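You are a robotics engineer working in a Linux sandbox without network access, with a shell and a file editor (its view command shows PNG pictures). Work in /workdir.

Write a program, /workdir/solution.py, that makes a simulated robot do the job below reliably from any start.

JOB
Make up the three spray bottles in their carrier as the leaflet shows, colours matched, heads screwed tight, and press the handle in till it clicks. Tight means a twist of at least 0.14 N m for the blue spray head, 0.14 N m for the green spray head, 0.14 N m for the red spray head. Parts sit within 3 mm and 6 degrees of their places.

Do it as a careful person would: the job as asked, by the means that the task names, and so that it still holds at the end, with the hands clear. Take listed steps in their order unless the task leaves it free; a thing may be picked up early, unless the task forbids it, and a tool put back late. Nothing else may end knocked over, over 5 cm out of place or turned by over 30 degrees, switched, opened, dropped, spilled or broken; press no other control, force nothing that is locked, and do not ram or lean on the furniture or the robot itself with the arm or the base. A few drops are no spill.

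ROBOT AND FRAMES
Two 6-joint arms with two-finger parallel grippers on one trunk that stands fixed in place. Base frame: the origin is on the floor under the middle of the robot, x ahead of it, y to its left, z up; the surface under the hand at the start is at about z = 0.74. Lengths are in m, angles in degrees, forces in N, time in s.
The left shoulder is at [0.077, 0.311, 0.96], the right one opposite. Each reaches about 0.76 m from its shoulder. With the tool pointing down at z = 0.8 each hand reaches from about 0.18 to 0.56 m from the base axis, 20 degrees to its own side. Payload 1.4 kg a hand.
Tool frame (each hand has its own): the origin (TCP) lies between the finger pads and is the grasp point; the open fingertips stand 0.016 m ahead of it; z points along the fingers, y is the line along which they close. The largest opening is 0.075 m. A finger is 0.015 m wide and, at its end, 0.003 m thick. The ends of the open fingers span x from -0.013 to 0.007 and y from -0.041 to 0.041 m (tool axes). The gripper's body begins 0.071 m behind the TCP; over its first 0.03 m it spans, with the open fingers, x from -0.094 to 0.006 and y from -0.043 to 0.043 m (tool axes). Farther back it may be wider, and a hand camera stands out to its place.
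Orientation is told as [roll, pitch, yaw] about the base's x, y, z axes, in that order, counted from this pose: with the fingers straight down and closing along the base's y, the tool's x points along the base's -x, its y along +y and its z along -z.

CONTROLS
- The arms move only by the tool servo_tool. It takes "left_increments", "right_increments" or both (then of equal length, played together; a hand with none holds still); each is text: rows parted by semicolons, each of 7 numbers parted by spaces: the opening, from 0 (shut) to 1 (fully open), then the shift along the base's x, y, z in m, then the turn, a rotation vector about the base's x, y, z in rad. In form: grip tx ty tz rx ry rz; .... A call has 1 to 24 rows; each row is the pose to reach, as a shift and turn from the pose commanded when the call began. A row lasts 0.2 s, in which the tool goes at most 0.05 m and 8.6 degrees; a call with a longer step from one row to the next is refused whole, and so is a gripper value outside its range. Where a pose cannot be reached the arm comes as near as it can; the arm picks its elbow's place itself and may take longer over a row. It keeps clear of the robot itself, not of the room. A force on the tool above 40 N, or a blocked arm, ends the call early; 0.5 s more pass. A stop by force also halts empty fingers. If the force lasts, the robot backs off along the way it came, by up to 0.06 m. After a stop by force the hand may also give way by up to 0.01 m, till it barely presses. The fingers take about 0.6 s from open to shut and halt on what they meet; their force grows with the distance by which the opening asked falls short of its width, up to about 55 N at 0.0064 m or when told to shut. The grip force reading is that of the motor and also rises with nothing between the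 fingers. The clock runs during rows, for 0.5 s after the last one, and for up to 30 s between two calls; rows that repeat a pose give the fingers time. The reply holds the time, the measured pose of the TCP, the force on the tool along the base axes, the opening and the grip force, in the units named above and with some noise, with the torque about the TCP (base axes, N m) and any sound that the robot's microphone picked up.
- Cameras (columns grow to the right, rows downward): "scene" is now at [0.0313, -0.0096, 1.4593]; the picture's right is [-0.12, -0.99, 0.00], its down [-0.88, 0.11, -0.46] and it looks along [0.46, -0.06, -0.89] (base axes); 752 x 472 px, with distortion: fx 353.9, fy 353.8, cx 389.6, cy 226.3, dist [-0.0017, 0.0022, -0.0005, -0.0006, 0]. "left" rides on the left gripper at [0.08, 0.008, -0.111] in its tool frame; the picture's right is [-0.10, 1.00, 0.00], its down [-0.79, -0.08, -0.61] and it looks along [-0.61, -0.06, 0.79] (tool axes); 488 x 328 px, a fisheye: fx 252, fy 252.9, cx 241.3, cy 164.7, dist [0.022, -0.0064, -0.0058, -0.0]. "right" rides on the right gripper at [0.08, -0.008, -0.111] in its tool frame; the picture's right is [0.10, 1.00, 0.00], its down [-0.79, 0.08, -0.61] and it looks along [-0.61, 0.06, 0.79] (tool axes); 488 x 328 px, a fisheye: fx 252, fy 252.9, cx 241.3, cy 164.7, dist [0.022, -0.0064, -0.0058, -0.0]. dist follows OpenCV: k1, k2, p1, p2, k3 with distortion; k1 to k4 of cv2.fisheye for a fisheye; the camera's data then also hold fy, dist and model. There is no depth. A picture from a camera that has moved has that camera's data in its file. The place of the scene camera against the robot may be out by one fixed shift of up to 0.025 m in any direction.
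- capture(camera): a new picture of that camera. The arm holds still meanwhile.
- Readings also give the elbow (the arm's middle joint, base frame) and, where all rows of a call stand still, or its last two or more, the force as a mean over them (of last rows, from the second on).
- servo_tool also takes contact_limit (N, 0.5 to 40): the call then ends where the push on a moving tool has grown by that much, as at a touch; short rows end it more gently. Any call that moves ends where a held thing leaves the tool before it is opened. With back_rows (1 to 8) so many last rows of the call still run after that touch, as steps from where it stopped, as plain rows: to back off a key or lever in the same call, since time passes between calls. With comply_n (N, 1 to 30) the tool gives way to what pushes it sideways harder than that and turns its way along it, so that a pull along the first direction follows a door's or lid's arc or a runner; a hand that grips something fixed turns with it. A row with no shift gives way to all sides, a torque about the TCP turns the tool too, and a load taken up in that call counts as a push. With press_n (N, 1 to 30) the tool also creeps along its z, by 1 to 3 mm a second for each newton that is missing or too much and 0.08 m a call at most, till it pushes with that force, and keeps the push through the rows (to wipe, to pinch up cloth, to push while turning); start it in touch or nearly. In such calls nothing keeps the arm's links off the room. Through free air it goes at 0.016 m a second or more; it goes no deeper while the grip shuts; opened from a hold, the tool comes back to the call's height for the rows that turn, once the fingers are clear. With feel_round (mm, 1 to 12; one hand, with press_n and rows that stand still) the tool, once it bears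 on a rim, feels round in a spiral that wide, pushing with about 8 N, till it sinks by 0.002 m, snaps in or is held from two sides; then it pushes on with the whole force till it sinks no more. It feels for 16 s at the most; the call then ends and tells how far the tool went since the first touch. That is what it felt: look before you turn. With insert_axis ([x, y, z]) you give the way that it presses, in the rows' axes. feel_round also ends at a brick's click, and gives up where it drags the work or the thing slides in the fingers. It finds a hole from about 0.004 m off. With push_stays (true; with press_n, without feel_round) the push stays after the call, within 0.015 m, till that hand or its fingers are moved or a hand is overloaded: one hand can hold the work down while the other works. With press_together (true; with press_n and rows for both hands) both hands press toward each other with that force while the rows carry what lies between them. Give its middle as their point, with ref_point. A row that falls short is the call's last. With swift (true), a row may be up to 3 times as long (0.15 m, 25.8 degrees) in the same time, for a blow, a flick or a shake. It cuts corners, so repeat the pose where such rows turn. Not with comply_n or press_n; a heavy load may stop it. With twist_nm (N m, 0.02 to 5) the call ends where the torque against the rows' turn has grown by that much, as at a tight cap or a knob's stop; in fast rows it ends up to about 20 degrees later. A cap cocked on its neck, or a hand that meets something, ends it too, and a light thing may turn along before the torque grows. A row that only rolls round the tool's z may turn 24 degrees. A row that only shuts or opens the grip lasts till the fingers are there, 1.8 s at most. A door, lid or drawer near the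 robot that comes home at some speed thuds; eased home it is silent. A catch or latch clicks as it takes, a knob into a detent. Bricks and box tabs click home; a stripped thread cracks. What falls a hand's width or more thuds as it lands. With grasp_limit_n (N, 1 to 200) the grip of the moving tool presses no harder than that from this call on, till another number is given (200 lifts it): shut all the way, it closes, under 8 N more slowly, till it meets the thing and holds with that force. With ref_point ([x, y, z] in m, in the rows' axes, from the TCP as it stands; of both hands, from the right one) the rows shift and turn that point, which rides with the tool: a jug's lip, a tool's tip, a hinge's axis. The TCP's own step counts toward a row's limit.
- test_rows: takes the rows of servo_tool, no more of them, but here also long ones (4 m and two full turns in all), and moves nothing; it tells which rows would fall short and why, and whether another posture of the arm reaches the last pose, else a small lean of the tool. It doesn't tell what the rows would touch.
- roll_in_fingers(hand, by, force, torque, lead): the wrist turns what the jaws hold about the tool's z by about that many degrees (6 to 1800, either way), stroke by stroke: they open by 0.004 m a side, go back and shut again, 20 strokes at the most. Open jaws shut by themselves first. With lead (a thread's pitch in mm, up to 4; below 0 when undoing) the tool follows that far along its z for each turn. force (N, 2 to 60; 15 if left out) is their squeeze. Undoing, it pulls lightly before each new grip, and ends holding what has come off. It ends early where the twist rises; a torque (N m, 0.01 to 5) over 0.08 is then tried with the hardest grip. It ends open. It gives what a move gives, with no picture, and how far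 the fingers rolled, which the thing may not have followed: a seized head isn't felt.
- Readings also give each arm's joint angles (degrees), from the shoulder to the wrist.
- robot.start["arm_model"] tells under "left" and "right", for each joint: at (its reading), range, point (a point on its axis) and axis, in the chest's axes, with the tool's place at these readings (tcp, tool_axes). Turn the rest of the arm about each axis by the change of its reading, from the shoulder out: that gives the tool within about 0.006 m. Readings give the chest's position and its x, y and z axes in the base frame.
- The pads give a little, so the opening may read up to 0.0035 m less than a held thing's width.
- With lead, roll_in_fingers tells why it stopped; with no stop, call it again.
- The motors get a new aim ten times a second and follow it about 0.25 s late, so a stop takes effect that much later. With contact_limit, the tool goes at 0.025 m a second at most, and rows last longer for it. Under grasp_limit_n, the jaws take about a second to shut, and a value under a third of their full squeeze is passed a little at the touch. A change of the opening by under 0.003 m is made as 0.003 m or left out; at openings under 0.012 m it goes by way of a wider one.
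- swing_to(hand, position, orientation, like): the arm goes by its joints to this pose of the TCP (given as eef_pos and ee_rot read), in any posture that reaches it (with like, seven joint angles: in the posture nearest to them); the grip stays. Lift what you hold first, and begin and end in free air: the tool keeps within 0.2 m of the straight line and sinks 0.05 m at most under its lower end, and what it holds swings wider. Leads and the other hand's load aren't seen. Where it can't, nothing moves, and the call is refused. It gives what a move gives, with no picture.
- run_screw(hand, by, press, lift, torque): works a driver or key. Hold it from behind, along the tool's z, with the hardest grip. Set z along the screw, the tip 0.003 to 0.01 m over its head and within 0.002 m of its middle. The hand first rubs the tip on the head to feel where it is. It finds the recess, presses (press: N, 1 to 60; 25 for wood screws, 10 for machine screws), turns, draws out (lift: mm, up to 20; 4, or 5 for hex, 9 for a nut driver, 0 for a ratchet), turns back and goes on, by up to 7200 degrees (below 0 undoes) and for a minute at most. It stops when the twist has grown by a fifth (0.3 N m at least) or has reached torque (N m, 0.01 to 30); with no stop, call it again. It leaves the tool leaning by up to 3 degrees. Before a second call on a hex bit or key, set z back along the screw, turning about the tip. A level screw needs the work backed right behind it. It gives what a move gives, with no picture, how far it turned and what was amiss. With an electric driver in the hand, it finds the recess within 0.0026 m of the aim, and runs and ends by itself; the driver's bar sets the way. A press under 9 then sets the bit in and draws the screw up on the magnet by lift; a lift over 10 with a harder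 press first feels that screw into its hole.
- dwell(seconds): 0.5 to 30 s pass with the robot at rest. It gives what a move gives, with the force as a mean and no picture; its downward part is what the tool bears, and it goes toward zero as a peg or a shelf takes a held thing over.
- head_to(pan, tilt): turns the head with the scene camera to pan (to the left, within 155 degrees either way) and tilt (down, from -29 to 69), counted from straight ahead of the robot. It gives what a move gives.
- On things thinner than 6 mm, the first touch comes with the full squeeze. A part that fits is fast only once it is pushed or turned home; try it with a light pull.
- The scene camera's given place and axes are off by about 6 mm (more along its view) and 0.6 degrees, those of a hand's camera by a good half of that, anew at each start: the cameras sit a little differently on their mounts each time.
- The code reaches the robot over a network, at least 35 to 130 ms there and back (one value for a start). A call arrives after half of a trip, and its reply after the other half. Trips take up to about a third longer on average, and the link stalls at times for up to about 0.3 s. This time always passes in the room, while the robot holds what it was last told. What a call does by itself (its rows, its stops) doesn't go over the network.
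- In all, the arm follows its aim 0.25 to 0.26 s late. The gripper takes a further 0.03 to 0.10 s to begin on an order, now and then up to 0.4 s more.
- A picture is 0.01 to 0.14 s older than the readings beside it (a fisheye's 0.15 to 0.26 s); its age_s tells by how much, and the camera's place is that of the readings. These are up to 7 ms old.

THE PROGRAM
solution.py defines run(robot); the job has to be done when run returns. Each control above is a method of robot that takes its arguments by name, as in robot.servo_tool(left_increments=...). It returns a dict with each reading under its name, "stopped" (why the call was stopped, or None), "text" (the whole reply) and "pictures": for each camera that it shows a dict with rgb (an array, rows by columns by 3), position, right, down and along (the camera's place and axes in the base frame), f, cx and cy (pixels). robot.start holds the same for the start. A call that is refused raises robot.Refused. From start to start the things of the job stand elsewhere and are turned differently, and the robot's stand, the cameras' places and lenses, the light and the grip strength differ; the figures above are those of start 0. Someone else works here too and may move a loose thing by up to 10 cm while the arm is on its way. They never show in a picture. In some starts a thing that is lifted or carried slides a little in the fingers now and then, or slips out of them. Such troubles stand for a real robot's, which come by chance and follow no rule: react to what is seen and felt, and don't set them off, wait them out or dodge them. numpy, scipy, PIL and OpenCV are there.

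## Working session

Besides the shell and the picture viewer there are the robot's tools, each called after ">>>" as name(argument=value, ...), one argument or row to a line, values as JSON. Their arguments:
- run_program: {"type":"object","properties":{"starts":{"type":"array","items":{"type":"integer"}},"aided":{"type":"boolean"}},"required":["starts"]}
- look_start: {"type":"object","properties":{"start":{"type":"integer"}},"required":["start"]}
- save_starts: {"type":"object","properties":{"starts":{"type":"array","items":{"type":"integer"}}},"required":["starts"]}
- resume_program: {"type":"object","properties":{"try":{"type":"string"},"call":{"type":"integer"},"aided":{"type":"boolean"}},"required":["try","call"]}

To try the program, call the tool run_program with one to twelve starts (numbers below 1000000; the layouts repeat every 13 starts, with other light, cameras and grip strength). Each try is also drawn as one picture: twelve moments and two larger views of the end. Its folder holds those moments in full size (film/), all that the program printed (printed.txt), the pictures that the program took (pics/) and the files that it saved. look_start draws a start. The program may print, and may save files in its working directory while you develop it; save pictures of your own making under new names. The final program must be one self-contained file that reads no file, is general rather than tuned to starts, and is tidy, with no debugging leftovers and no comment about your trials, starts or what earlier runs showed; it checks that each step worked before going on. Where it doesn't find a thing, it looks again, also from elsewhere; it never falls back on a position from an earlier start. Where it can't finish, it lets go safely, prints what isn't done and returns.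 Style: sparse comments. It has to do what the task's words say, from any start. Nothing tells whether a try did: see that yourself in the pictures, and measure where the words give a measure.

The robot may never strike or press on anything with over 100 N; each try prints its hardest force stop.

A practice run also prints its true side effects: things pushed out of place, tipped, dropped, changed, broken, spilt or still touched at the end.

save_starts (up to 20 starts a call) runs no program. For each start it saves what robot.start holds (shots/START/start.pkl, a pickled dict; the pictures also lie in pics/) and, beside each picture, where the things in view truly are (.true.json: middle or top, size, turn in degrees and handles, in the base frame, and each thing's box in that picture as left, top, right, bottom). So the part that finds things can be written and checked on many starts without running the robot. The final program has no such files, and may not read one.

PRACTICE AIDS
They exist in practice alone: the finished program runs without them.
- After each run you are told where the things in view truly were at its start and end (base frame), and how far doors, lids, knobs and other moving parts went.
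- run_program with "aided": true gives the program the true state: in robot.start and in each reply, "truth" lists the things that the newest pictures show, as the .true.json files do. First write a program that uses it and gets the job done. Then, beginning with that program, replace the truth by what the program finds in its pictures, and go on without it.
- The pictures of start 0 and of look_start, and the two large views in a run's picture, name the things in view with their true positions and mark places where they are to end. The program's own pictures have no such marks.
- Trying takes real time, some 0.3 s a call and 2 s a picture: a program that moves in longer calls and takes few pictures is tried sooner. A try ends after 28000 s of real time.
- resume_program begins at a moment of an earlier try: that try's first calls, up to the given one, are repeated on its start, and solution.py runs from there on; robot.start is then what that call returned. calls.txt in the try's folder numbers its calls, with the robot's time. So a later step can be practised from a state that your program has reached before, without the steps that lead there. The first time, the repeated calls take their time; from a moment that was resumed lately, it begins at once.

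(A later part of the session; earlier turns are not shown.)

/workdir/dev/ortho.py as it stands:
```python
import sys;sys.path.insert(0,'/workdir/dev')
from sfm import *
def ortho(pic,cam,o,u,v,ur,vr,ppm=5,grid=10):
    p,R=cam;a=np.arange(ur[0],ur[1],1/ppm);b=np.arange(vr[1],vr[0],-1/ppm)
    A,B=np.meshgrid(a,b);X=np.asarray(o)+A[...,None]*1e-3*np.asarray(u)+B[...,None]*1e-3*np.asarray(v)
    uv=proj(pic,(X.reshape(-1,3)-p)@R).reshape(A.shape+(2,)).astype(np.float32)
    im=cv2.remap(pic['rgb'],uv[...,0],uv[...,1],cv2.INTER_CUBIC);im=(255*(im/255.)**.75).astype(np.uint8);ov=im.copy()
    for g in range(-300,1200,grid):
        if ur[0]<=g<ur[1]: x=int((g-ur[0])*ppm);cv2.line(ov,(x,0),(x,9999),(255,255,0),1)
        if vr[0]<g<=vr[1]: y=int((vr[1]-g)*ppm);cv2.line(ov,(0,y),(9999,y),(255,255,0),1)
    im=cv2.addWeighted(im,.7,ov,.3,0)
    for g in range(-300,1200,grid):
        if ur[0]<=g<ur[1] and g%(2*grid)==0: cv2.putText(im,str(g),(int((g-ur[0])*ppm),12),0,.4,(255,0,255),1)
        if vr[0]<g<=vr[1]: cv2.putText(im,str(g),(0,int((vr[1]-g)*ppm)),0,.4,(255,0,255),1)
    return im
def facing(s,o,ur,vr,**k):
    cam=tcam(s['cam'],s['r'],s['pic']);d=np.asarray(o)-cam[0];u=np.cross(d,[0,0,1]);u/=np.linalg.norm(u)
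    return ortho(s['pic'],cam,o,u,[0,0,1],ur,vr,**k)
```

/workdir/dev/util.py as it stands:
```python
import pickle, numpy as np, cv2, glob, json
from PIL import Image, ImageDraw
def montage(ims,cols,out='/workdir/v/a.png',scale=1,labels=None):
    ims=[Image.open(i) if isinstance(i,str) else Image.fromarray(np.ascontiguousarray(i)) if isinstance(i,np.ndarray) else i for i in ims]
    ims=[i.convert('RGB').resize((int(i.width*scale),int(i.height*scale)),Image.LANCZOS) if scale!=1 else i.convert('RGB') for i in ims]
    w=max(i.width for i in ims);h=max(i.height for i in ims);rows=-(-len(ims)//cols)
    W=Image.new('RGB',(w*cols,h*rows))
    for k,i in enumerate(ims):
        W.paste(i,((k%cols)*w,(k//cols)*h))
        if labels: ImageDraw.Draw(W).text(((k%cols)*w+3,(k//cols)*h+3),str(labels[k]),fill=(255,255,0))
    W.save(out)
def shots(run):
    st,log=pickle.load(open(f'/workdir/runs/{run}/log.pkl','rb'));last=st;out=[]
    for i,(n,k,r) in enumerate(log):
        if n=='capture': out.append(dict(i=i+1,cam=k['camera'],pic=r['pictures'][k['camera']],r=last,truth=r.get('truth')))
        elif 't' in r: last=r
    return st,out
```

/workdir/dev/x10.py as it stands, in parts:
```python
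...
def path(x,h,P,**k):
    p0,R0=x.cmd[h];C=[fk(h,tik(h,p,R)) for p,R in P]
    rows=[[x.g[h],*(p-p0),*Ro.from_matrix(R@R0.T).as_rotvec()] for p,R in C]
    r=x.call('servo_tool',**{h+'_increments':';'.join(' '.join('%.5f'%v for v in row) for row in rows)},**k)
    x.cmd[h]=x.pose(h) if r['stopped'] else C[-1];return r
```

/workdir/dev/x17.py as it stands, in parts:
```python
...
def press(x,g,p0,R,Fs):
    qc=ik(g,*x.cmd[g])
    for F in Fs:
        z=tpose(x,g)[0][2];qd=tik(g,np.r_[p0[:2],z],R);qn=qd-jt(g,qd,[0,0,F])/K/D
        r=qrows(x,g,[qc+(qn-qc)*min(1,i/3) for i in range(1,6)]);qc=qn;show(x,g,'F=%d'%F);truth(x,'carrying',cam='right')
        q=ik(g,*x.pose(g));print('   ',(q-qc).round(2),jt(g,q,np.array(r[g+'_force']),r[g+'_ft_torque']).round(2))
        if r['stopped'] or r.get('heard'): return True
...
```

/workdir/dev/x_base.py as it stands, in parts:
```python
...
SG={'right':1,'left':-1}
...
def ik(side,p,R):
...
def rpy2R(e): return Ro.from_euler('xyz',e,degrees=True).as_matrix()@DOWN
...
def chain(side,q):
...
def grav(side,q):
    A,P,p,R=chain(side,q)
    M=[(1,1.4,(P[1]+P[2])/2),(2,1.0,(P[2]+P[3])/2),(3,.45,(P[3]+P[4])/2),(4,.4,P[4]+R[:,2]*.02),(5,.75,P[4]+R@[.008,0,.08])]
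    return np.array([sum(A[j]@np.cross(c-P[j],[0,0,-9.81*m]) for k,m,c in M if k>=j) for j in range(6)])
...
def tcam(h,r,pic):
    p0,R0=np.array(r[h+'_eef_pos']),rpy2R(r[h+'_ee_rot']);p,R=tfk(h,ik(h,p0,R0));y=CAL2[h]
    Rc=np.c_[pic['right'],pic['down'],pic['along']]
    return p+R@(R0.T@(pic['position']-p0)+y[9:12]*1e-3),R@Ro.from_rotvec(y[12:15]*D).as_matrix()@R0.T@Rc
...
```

>>> resume_program(
  try="runs/020_start2",
  call=206,
  aided=true,
)

```text
start 2: the program ran to its end; ended at 285 s after 13 calls; force stops 0; side effects: spray handle is still touched; picture: runs/021_start2/film.png
truly, at the start (base frame, m): bottle carrier middle [0.394, 0.008, 0.769], turned -88.0 degrees; blue spray bottle middle [0.336, 0.415, 0.815], turned 97.0 degrees; blue neck ring middle [0.333, 0.314, 0.754], turned -27.0 degrees; dip tube middle [0.527, 0.339, 0.823], turned -90.0 degrees; green spray bottle middle [0.613, 0.348, 0.815], turned 100.0 degrees; green neck ring middle [0.346, 0.241, 0.754], turned 35.0 degrees; dip tube middle [0.528, 0.279, 0.822], turned -90.0 degrees; red spray bottle middle [0.439, 0.161, 0.815], turned -44.0 degrees; red neck ring middle [0.466, 0.429, 0.752], turned -109.0 degrees; dip tube middle [0.528, 0.219, 0.822], turned -90.0 degrees; blue spray head middle [0.416, -0.274, 0.768], turned 86.0 degrees; green spray head middle [0.37, -0.152, 0.791], turned 0.0 degrees; red spray head middle [0.353, -0.373, 0.761], turned -45.0 degrees; carrying handle middle [0.526, -0.191, 0.864], turned -90.0 degrees; drying rack middle [0.381, -0.227, 0.759], turned -90.0 degrees; brown carton right bottom flap middle [0.334, 0.72, 0.744], turned to -0.0 degrees (shut 90.0, open 0.0)
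truly, at the end (base frame, m): bottle carrier middle [0.394, 0.008, 0.769], turned -88.0 degrees; blue spray bottle middle [0.336, 0.415, 0.815], turned 97.0 degrees; blue neck ring middle [0.333, 0.314, 0.754], turned -27.0 degrees; green spray bottle middle [0.363, 0.058, 0.82], turned 115.0 degrees; green neck ring middle [0.363, 0.059, 0.864], turned 129.0 degrees; dip tube middle [0.528, 0.279, 0.822], turned -90.0 degrees; red spray bottle middle [0.439, 0.161, 0.815], turned -44.0 degrees; red neck ring middle [0.466, 0.428, 0.751], turned -109.0 degrees; blue spray head middle [0.416, -0.274, 0.768], turned 86.0 degrees; green spray head middle [0.356, 0.067, 0.905], turned -51.0 degrees; red spray head middle [0.353, -0.373, 0.761], turned -45.0 degrees; carrying handle middle [0.394, 0.008, 0.87], turned -44.0 degrees; drying rack middle [0.381, -0.227, 0.759], turned -90.0 degrees; beige work board middle [0.529, 0.029, 0.744], turned -90.0 degrees; handle stand middle [0.522, -0.192, 0.764], turned -88.0 degrees; spray bottle leaflet middle [0.693, 0.06, 0.882], turned -90.0 degrees
truly, parts that move: brown carton right bottom flap turns from 90 (shut) to 0 (open) degrees: -0 at the start, -0 to -0 on the way, -0 at the end
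grip #6 t=279.6 [0.3918 0.0075 0.9722] [ -0.1 -20.1 -43.9] F [-0.5, 1.3, 0.5] T [0.01, 0.05, -0.02] open 0.0207 55.5 {} 
    TRUE carrying handle [0.393, 0.007, 0.872] -44.0 1 [0.762, 0.983] {}
F=5 #8 t=281.3 [0.391  0.0075 0.9707] [ -0.3 -19.8 -44. ] F [-1.4, 1.1, 0.0] T [-0.09, -0.1, -0.05] open 0.0207 56.0 {} 
    TRUE carrying handle [0.393, 0.008, 0.871] -44.0 1 [0.76, 0.982] {}
    [ 0.03 -0.3  -0.21 -1.02 -0.14 -0.06] [ 0.11 -0.17  0.25  0.29 -0.04 -0.04]
F=10 #10 t=282.8 [0.3912 0.0085 0.9688] [ -0.3 -19.8 -43.8] F [0.6, -1.3, 9.6] T [-0.07, 0.03, 0.01] open 0.0207 56.2 {} 
    TRUE carrying handle [0.393, 0.008, 0.871] -44.0 1 [0.76, 0.981] {}
    [-0.08 -0.87 -0.23 -2.23 -0.11  0.02] [ 0.24 -4.07 -3.21 -0.82 -0.16  0.06]
F=15 #12 t=284.4 [0.3914 0.0092 0.9666] [ -0.5 -19.6 -43.8] F [1.4, 0.5, 16.0] T [-0.04, 0.09, -0.03] open 0.0207 56.1 {'heard': 'snap'} 
    TRUE carrying handle [0.394, 0.008, 0.87] -44.0 0 [0.759, 0.98] {}
    [-0.26 -1.16 -0.73 -3.04 -0.39 -0.14] [-0.55 -6.72 -4.93 -0.92  0.1  -0.05]
```

```bash
cd /workdir; cat runs/021_start2/printed.txt | cut -c1-170 | head -30
```

```text
grip #6 t=279.6 [0.3918 0.0075 0.9722] [ -0.1 -20.1 -43.9] F [-0.5, 1.3, 0.5] T [0.01, 0.05, -0.02] open 0.0207 55.5 {} 
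    TRUE carrying handle [0.393, 0.007, 0.872] -44.0 1 [0.762, 0.983] {}
F=5 #8 t=281.3 [0.391  0.0075 0.9707] [ -0.3 -19.8 -44. ] F [-1.4, 1.1, 0.0] T [-0.09, -0.1, -0.05] open 0.0207 56.0 {} 
    TRUE carrying handle [0.393, 0.008, 0.871] -44.0 1 [0.76, 0.982] {}
    [ 0.03 -0.3  -0.21 -1.02 -0.14 -0.06] [ 0.11 -0.17  0.25  0.29 -0.04 -0.04]
F=10 #10 t=282.8 [0.3912 0.0085 0.9688] [ -0.3 -19.8 -43.8] F [0.6, -1.3, 9.6] T [-0.07, 0.03, 0.01] open 0.0207 56.2 {} 
    TRUE carrying handle [0.393, 0.008, 0.871] -44.0 1 [0.76, 0.981] {}
    [-0.08 -0.87 -0.23 -2.23 -0.11  0.02] [ 0.24 -4.07 -3.21 -0.82 -0.16  0.06]
F=15 #12 t=284.4 [0.3914 0.0092 0.9666] [ -0.5 -19.6 -43.8] F [1.4, 0.5, 16.0] T [-0.04, 0.09, -0.03] open 0.0207 56.1 {'heard': 'snap'} 
    TRUE carrying handle [0.394, 0.008, 0.87] -44.0 0 [0.759, 0.98] {}
    [-0.26 -1.16 -0.73 -3.04 -0.39 -0.14] [-0.55 -6.72 -4.93 -0.92  0.1  -0.05]
```

```bash
cd /workdir
cat > dev/fric.py <<'E'
import sys;sys.path.insert(0,'/workdir/dev')
from x_base import *
for s in (1,2,3,15):
  st,log=pickle.load(open(f'/workdir/runs/004_start{s}/log.pkl','rb'))
  for h in SG:
    p,R=np.array(st[h+'_eef_pos']),rpy2R(st[h+'_ee_rot']);E=[];V=[];G=[];qp=ik(h,p,R)
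    for n,k,r in log:
        if n=='servo_tool' and h+'_increments' in k:
            row=np.array(k[h+'_increments'].split(';')[-1].split(),float);p=p+row[1:4];R=Ro.from_rotvec(row[4:]).as_matrix()@R
            q=ik(h,np.array(r[h+'_eef_pos']),rpy2R(r[h+'_ee_rot']));qc=ik(h,p,R)
            if r['stopped'] or any('reach' in a for a in r): break
            E.append(q-qc);V.append(qc-qp);G.append(grav(h,q));qp=qc
    E,V,G=map(np.array,(E,V,G));out=[]
    for j in range(6):
        m=abs(V[:,j])>2
        if m.sum()<5: continue
        A=np.c_[np.sign(V[m,j]),np.ones(m.sum())];c=np.linalg.lstsq(A,E[m,j],rcond=None)[0];out.append('%5.2f %5.2f ±%.2f'%(*c,(E[m,j]-A@c).std()))
    print(s,h[0],len(E),' | '.join(out))
st,log=pickle.load(open('/workdir/runs/018_start2/log.pkl','rb'));h='left'
p,R=np.array(st[h+'_eef_pos']),rpy2R(st[h+'_ee_rot'])
for n,k,r in log[:21]:
    if n=='servo_tool' and h+'_increments' in k:
        row=np.array(k[h+'_increments'].split(';')[-1].split(),float);p=p+row[1:4];R=Ro.from_rotvec(row[4:]).as_matrix()@R
        q=ik(h,np.array(r[h+'_eef_pos']),rpy2R(r[h+'_ee_rot']));a,P,t,_=chain(h,q)
        print((q-ik(h,p,R))[4:].round(2),np.array([a[j]@(np.cross(t-P[j],r[h+'_force'])+r[h+'_ft_torque']) for j in (4,5)]).round(2))
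E
python dev/fric.py; python - <<'E'
import json,glob,numpy as np
for i in range(13):
    T={}
    for f in glob.glob(f'/workdir/shots/{i}/pics/*.true.json'):
        for t in json.load(open(f))['things']: T[(t['name'],tuple(t['centre']))]=t
    c=[t for t in T.values() if 'carrier' in t['name']][0];tb=[t for t in T.values() if 'tube' in t['name']][0];y=np.radians(tb['yaw']+90);R=np.array([[np.cos(y),np.sin(y)],[-np.sin(y),np.cos(y)]])
    print(i,tb['yaw'],' '.join('%s(%.3f %.3f)'%(t['name'][-9:],*(R@(np.array(t['centre'])-c['centre'])[:2])) for k,t in sorted(T.items()) if any(n in t['name'] for n in ('tube stand','carrying','rack','leaflet','board','feeder','dip'))))
print([t for t in T.values() if 'leaflet' in t['name']])
E
```

```text
1 r 53 -0.04 -0.00 ±0.12 | -0.12  0.02 ±0.13 | -0.07 -0.02 ±0.19 | -0.24  0.05 ±0.22 | -0.34  0.01 ±0.15 | -0.22  0.04 ±0.16
1 l 51 -0.04  0.01 ±0.11 | -0.09  0.02 ±0.16 | -0.05 -0.06 ±0.20 | -0.28  0.14 ±0.20 | -0.36  0.04 ±0.15 | -0.32 -0.01 ±0.17
2 r 52 -0.03  0.06 ±0.16 | -0.19 -0.11 ±0.18 | -0.18  0.08 ±0.27 | -0.30 -0.01 ±0.22 | -0.24  0.06 ±0.15 | -0.29  0.07 ±0.20
2 l 51 -0.04 -0.03 ±0.16 | -0.13 -0.00 ±0.21 | -0.09 -0.03 ±0.29 | -0.25  0.05 ±0.28 | -0.32  0.02 ±0.17 | -0.28 -0.05 ±0.22
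3 r 51  0.01  0.00 ±0.16 | -0.10 -0.08 ±0.19 | -0.14  0.07 ±0.35 | -0.35  0.07 ±0.35 | -0.24 -0.04 ±0.18 | -0.39  0.05 ±0.21
3 l 52 -0.04 -0.05 ±0.16 | -0.17 -0.04 ±0.23 | -0.10  0.01 ±0.30 | -0.24  0.05 ±0.27 | -0.30  0.04 ±0.15 | -0.26 -0.08 ±0.21
15 r 52 -0.04 -0.03 ±0.12 | -0.10 -0.08 ±0.16 | -0.09  0.14 ±0.20 | -0.25 -0.05 ±0.20 | -0.26  0.01 ±0.18 | -0.28  0.04 ±0.17
15 l 51 -0.03  0.04 ±0.11 | -0.09 -0.01 ±0.13 | -0.06  0.03 ±0.20 | -0.23 -0.02 ±0.17 | -0.33  0.03 ±0.16 | -0.29  0.01 ±0.17
[0.1  0.49] [0.1  0.02]
[-0.    0.13] [ 0.04 -0.02]
[0.03 0.14] [ 0.02 -0.07]
[-0.31  0.06] [ 0.03 -0.  ]
[-0.2   0.14] [ 0.03 -0.01]
[0.02 0.43] [0.13 0.01]
[ 3.62 -1.03] [ 0.86 -0.23]
[3.9  0.23] [ 0.77 -0.16]
[3.56 0.62] [ 0.54 -0.04]
[2.83 1.62] [0.56 0.18]
[3.69 4.95] [0.65 0.79]
[3.86 4.52] [0.6  0.62]
[3.35 3.69] [0.44 0.52]
0 -90.0 ng handle(0.159 -0.208) dip tube(0.164 0.202) dip tube(0.164 0.262) dip tube(0.164 0.322) ying rack(0.014 -0.243)
1 -90.0 ng handle(0.160 -0.234) dip tube(0.167 0.176) dip tube(0.168 0.236) dip tube(0.168 0.296) ying rack(0.015 -0.268)
2 -90.0 ng handle(0.132 -0.199) dip tube(0.133 0.331) dip tube(0.134 0.211) dip tube(0.134 0.271) ying rack(-0.013 -0.235)
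3 -90.0 ng handle(0.078 -0.234) dip tube(0.083 0.176) dip tube(0.083 0.236) dip tube(0.083 0.296) ying rack(-0.067 -0.269)
4 -46.0 ng handle(0.106 -0.220) dip tube(0.108 0.310) dip tube(0.108 0.250) dip tube(0.108 0.190) el feeder(0.158 0.491)
5 -90.0 ng handle(0.103 -0.220) dip tube(0.111 0.189) dip tube(0.111 0.249) dip tube(0.111 0.309)
6 -92.0 ng handle(0.158 -0.223) dip tube(0.161 0.187) dip tube(0.159 0.247) dip tube(0.159 0.307)
7 -90.0 ork board(0.058 -0.026) ng handle(0.054 -0.246) dip tube(0.057 0.163) dip tube(0.057 0.223) dip tube(0.057 0.284) ying rack(-0.090 -0.282)
8 -90.0 ng handle(0.105 -0.220) dip tube(0.110 0.190) dip tube(0.110 0.250) dip tube(0.110 0.310)
9 -45.0 ng handle(0.105 -0.220) dip tube(0.110 0.310) dip tube(0.110 0.250) dip tube(0.110 0.190) el feeder(0.181 0.485) ube stand(0.110 0.250)
10 -92.0 ng handle(0.064 -0.235) dip tube(0.069 0.175) dip tube(0.070 0.235) dip tube(0.070 0.295)
11 -90.0 ork board(0.110 0.000) ng handle(0.105 -0.220) dip tube(0.110 0.190) dip tube(0.110 0.250) dip tube(0.110 0.310) ying rack(-0.040 -0.255) ube stand(0.110 0.250)
12 -90.0 ng handle(0.105 -0.220) dip tube(0.110 0.190) dip tube(0.110 0.250) dip tube(0.110 0.310)
[]
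```

```bash
cd /workdir; python - <<'E'
import pickle,glob,json,sys
sys.path.insert(0,'dev')
from util import *
seen={}
for f in glob.glob('runs/0[01]*_start2/log.pkl'):
    st,log=pickle.load(open(f,'rb'))
    for n,k,r in log:
        for t in r.get('truth') or []:
            if 'size' in t: seen.setdefault(t['name'],t)
for n,t in seen.items(): print({k:v for k,v in t.items() if k!='box'})
st=pickle.load(open('shots/2/start.pkl','rb'));print({k:(v if k not in('pictures','text','arm_model') else '') for k,v in st.items()});print({k:v for k,v in st['pictures']['left'].items() if k!='rgb'})
st,S=shots('005_start2');S=[s for s in S if s['cam']=='left']
montage([s['pic']['rgb'][::-1,::-1] for s in S[:9]],3,'v/a.png',labels=[s['i'] for s in S],scale=1.1)
E
```

```text
{'name': 'bottle carrier', 'centre': [0.394, 0.008, 0.769], 'size': [0.194, 0.194, 0.04], 'yaw': -88.0, 'tilt': 0, 'foot_top_z': [0.749, 0.789]}
{'name': 'blue spray bottle', 'centre': [0.336, 0.415, 0.815], 'size': [0.052, 0.052, 0.133], 'yaw': 97.0, 'tilt': 0, 'foot_top_z': [0.749, 0.882]}
{'name': 'blue neck ring', 'centre': [0.333, 0.314, 0.754], 'size': [0.04, 0.04, 0.011], 'yaw': -27.0, 'tilt': 0, 'foot_top_z': [0.749, 0.76]}
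{'name': 'green spray bottle', 'centre': [0.365, 0.058, 0.822], 'size': [0.052, 0.052, 0.133], 'yaw': 176.0, 'tilt': 1, 'foot_top_z': [0.755, 0.889]}
{'name': 'green neck ring', 'centre': [0.365, 0.059, 0.866], 'size': [0.04, 0.04, 0.011], 'yaw': -170.0, 'tilt': 1, 'foot_top_z': [0.86, 0.872]}
{'name': 'dip tube', 'centre': [0.528, 0.279, 0.822], 'size': [0.024, 0.024, 0.137], 'yaw': -90.0, 'tilt': 0, 'foot_top_z': [0.754, 0.891]}
{'name': 'red spray bottle', 'centre': [0.439, 0.161, 0.815], 'size': [0.052, 0.052, 0.133], 'yaw': -44.0, 'tilt': 0, 'foot_top_z': [0.749, 0.882]}
{'name': 'red neck ring', 'centre': [0.466, 0.429, 0.752], 'size': [0.04, 0.04, 0.011], 'yaw': -109.0, 'tilt': 19, 'foot_top_z': [0.738, 0.765]}
{'name': 'blue spray head', 'centre': [0.416, -0.274, 0.768], 'size': [0.084, 0.034, 0.068], 'yaw': 86.0, 'tilt': 109, 'foot_top_z': [0.739, 0.796]}
{'name': 'green spray head', 'centre': [0.355, 0.059, 0.907], 'size': [0.084, 0.034, 0.068], 'yaw': 1.0, 'tilt': 1, 'foot_top_z': [0.872, 0.941]}
{'name': 'carrying handle', 'centre': [0.526, -0.191, 0.864], 'size': [0.084, 0.022, 0.221], 'yaw': -90.0, 'tilt': 0, 'foot_top_z': [0.754, 0.975]}
{'name': 'beige work board', 'centre': [0.529, 0.029, 0.744], 'size': [0.78, 0.52, 0.009], 'yaw': -90.0, 'tilt': 0, 'foot_top_z': [0.74, 0.749]}
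{'name': 'drying rack', 'centre': [0.381, -0.227, 0.759], 'size': [0.22, 0.07, 0.02], 'yaw': -90.0, 'tilt': 0, 'foot_top_z': [0.749, 0.769]}
{'name': 'tube stand', 'centre': [0.528, 0.279, 0.771], 'size': [0.17, 0.05, 0.045], 'yaw': -90.0, 'tilt': 0, 'foot_top_z': [0.749, 0.794]}
{'name': 'spray bottle leaflet', 'centre': [0.693, 0.06, 0.882], 'size': [0.42, 0.193, 0.265], 'yaw': -90.0, 'tilt': 0, 'foot_top_z': [0.749, 1.014]}
{'name': 'handle stand', 'centre': [0.526, -0.191, 0.764], 'size': [0.09, 0.09, 0.03], 'yaw': -90.0, 'tilt': 0, 'foot_top_z': [0.749, 0.779]}
{'name': 'red spray head', 'centre': [0.353, -0.373, 0.761], 'size': [0.084, 0.034, 0.068], 'yaw': -45.0, 'tilt': 105, 'foot_top_z': [0.732, 0.79]}
{'name': 'storage label', 'centre': [0.567, 0.525, 0.815], 'size': [0.076, 0.114, 0.0], 'yaw': -90.0, 'tilt': 0, 'foot_top_z': [0.814, 0.816]}
{'name': 'label feeder', 'centre': [0.593, 0.525, 0.777], 'size': [0.12, 0.118, 0.075], 'yaw': -90.0, 'tilt': 0, 'foot_top_z': [0.74, 0.815]}
{'stopped': None, 'text': '', 't': 0.0, 'left_eef_pos': [0.2313, 0.4976, 0.9906], 'left_ee_rot': [0.5, 0.1, 0.3], 'left_force': [0.2, -0.7, 0.1], 'left_ft_torque': [-0.02, -0.02, 0.01], 'left_opening': 0.075, 'left_grip_force': 0.1, 'left_joint angles': [-42.3, 4.2, 0.0, 97.9, 77.7, 90.5, -42.0], 'left_elbow': [0.089, 0.3259, 1.2231], 'right_eef_pos': [0.2853, -0.425, 0.9888], 'right_ee_rot': [-0.5, 0.0, -0.3], 'right_force': [0.8, 0.0, -0.9], 'right_ft_torque': [0.01, 0.01, -0.03], 'right_opening': 0.075, 'right_grip_force': 0.0, 'right_joint angles': [-24.7, 5.2, 0.0, 97.1, 77.5, 90.5, -24.4], 'right_elbow': [0.1, -0.3181, 1.2231], 'chest position': [0.0001, -0.0, 0.9599], 'chest axes': [[1.0, 0.0004, 0.0], [-0.0004, 1.0, 0.0], [0.0, 0.0, 1.0]], 'head pan, tilt': [4.0, 52.2], 'pictures':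 '', 'arm_model': ''}
{'position': array([0.1514, 0.5039, 1.1014]), 'right': array([0.0904, 0.9959, 0.0086]), 'down': array([ 0.7886, -0.0769,  0.61  ]), 'along': array([ 0.6082, -0.0485, -0.7923]), 'f': 252.0, 'cx': 241.3, 'cy': 164.7, 'fy': 252.9, 'dist': array([ 0.022 , -0.0064, -0.0058, -0.    ]), 'model': 'fisheye', 'age_s': 0.227}
```

View /workdir/v/a.png

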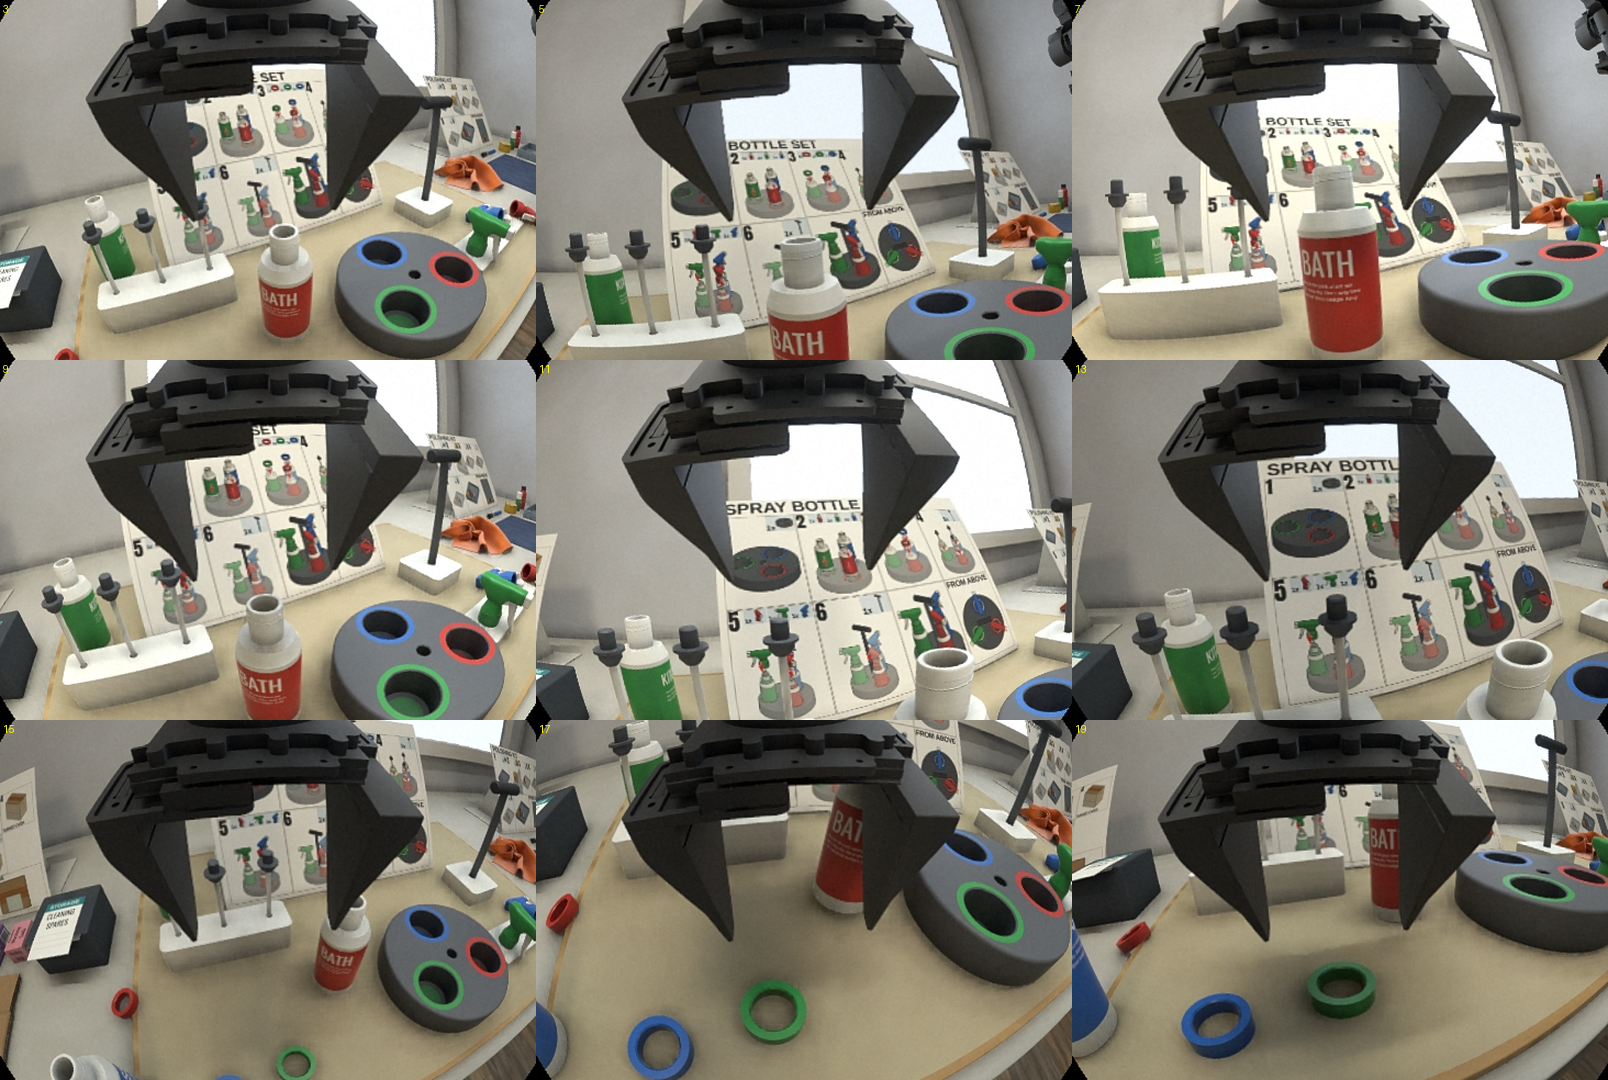

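```bash
cd /workdir; python -c "
import sys;sys.path.insert(0,'dev')
from ortho import *
st,S=shots('005_start2');S={s['i']:s for s in S};ims=[]
def O(i,o,u,v,ur,vr,ppm): s=S[i];ims.append(ortho(s['pic'],tcam(s['cam'],s['r'],s['pic']),o,u,v,ur,vr,ppm=ppm))
ims.append(facing(S[11],[.528,.279,.754],(-30,30),(85,145),ppm=9))
O(17,[.346,.241,.760],[0,-1,0],[1,0,0],(-30,30),(-30,30),9)
O(29,[.394,.008,.789],[0,-1,0],[1,0,0],(-20,115),(-90,45),4)
O(25,[.381,-.227,.769],[0,-1,0],[1,0,0],(-120,120),(-60,60),2.25)
O(9,[.597,.06,.749],[0,-1,0],[np.sin(.35),0,np.cos(.35)],(-240,240),(-60,320),1.125)
O(3,[.597,.06,.749],[0,-1,0],[np.sin(.35),0,np.cos(.35)],(-240,240),(-60,320),1.125)
montage(ims,3)"
```

```text
(no output)
```

View /workdir/v/a.png

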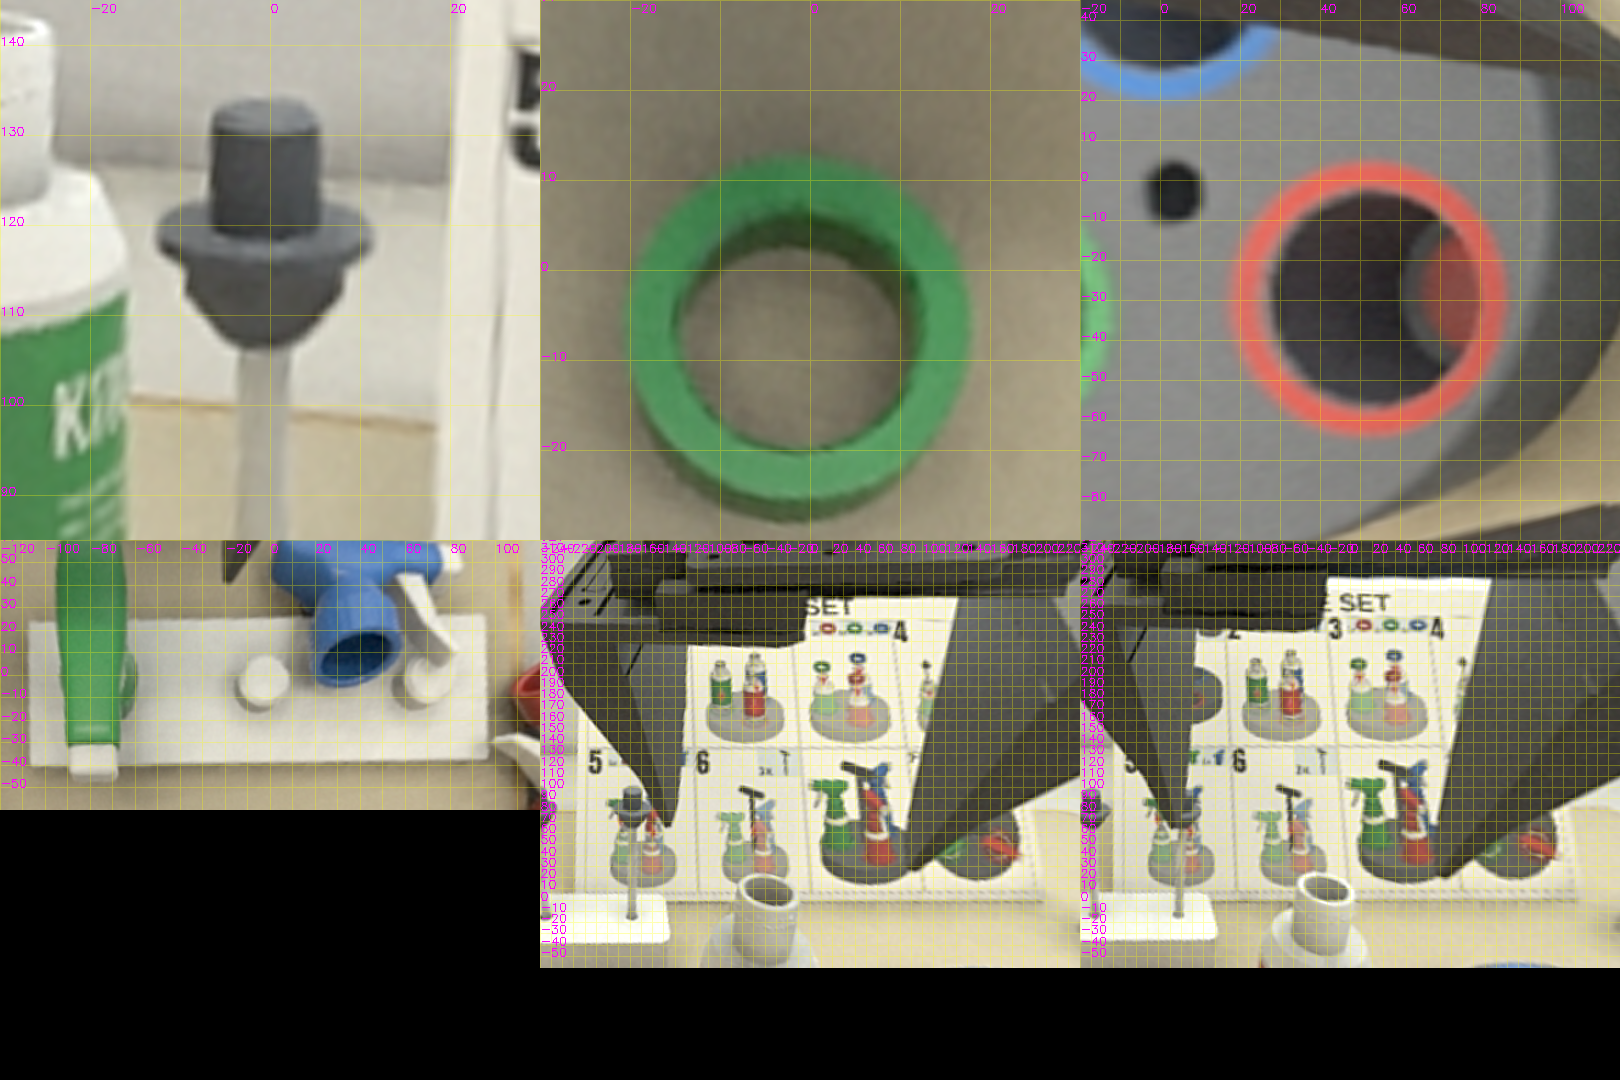

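```bash
cd /workdir && ls && wc -l dev/*.py
```

```text
dev
pics
runs
shots
solution.py
start0
v
   10 dev/err.py
   25 dev/fric.py
    8 dev/gn.py
   44 dev/kfit.py
   20 dev/kfit2.py
   12 dev/kid.py
   22 dev/kin0.py
   62 dev/lm.py
   18 dev/ortho.py
   93 dev/sfm.py
   17 dev/util.py
   17 dev/x1.py
    9 dev/x10.py
    9 dev/x11.py
   10 dev/x12.py
   16 dev/x13.py
   23 dev/x14.py
   20 dev/x15.py
   22 dev/x16.py
   24 dev/x17.py
   30 dev/x2.py
   32 dev/x3.py
   23 dev/x4.py
   24 dev/x5.py
   22 dev/x6.py
   17 dev/x7.py
   41 dev/x8.py
   15 dev/x9.py
  124 dev/x_base.py
  809 total
```

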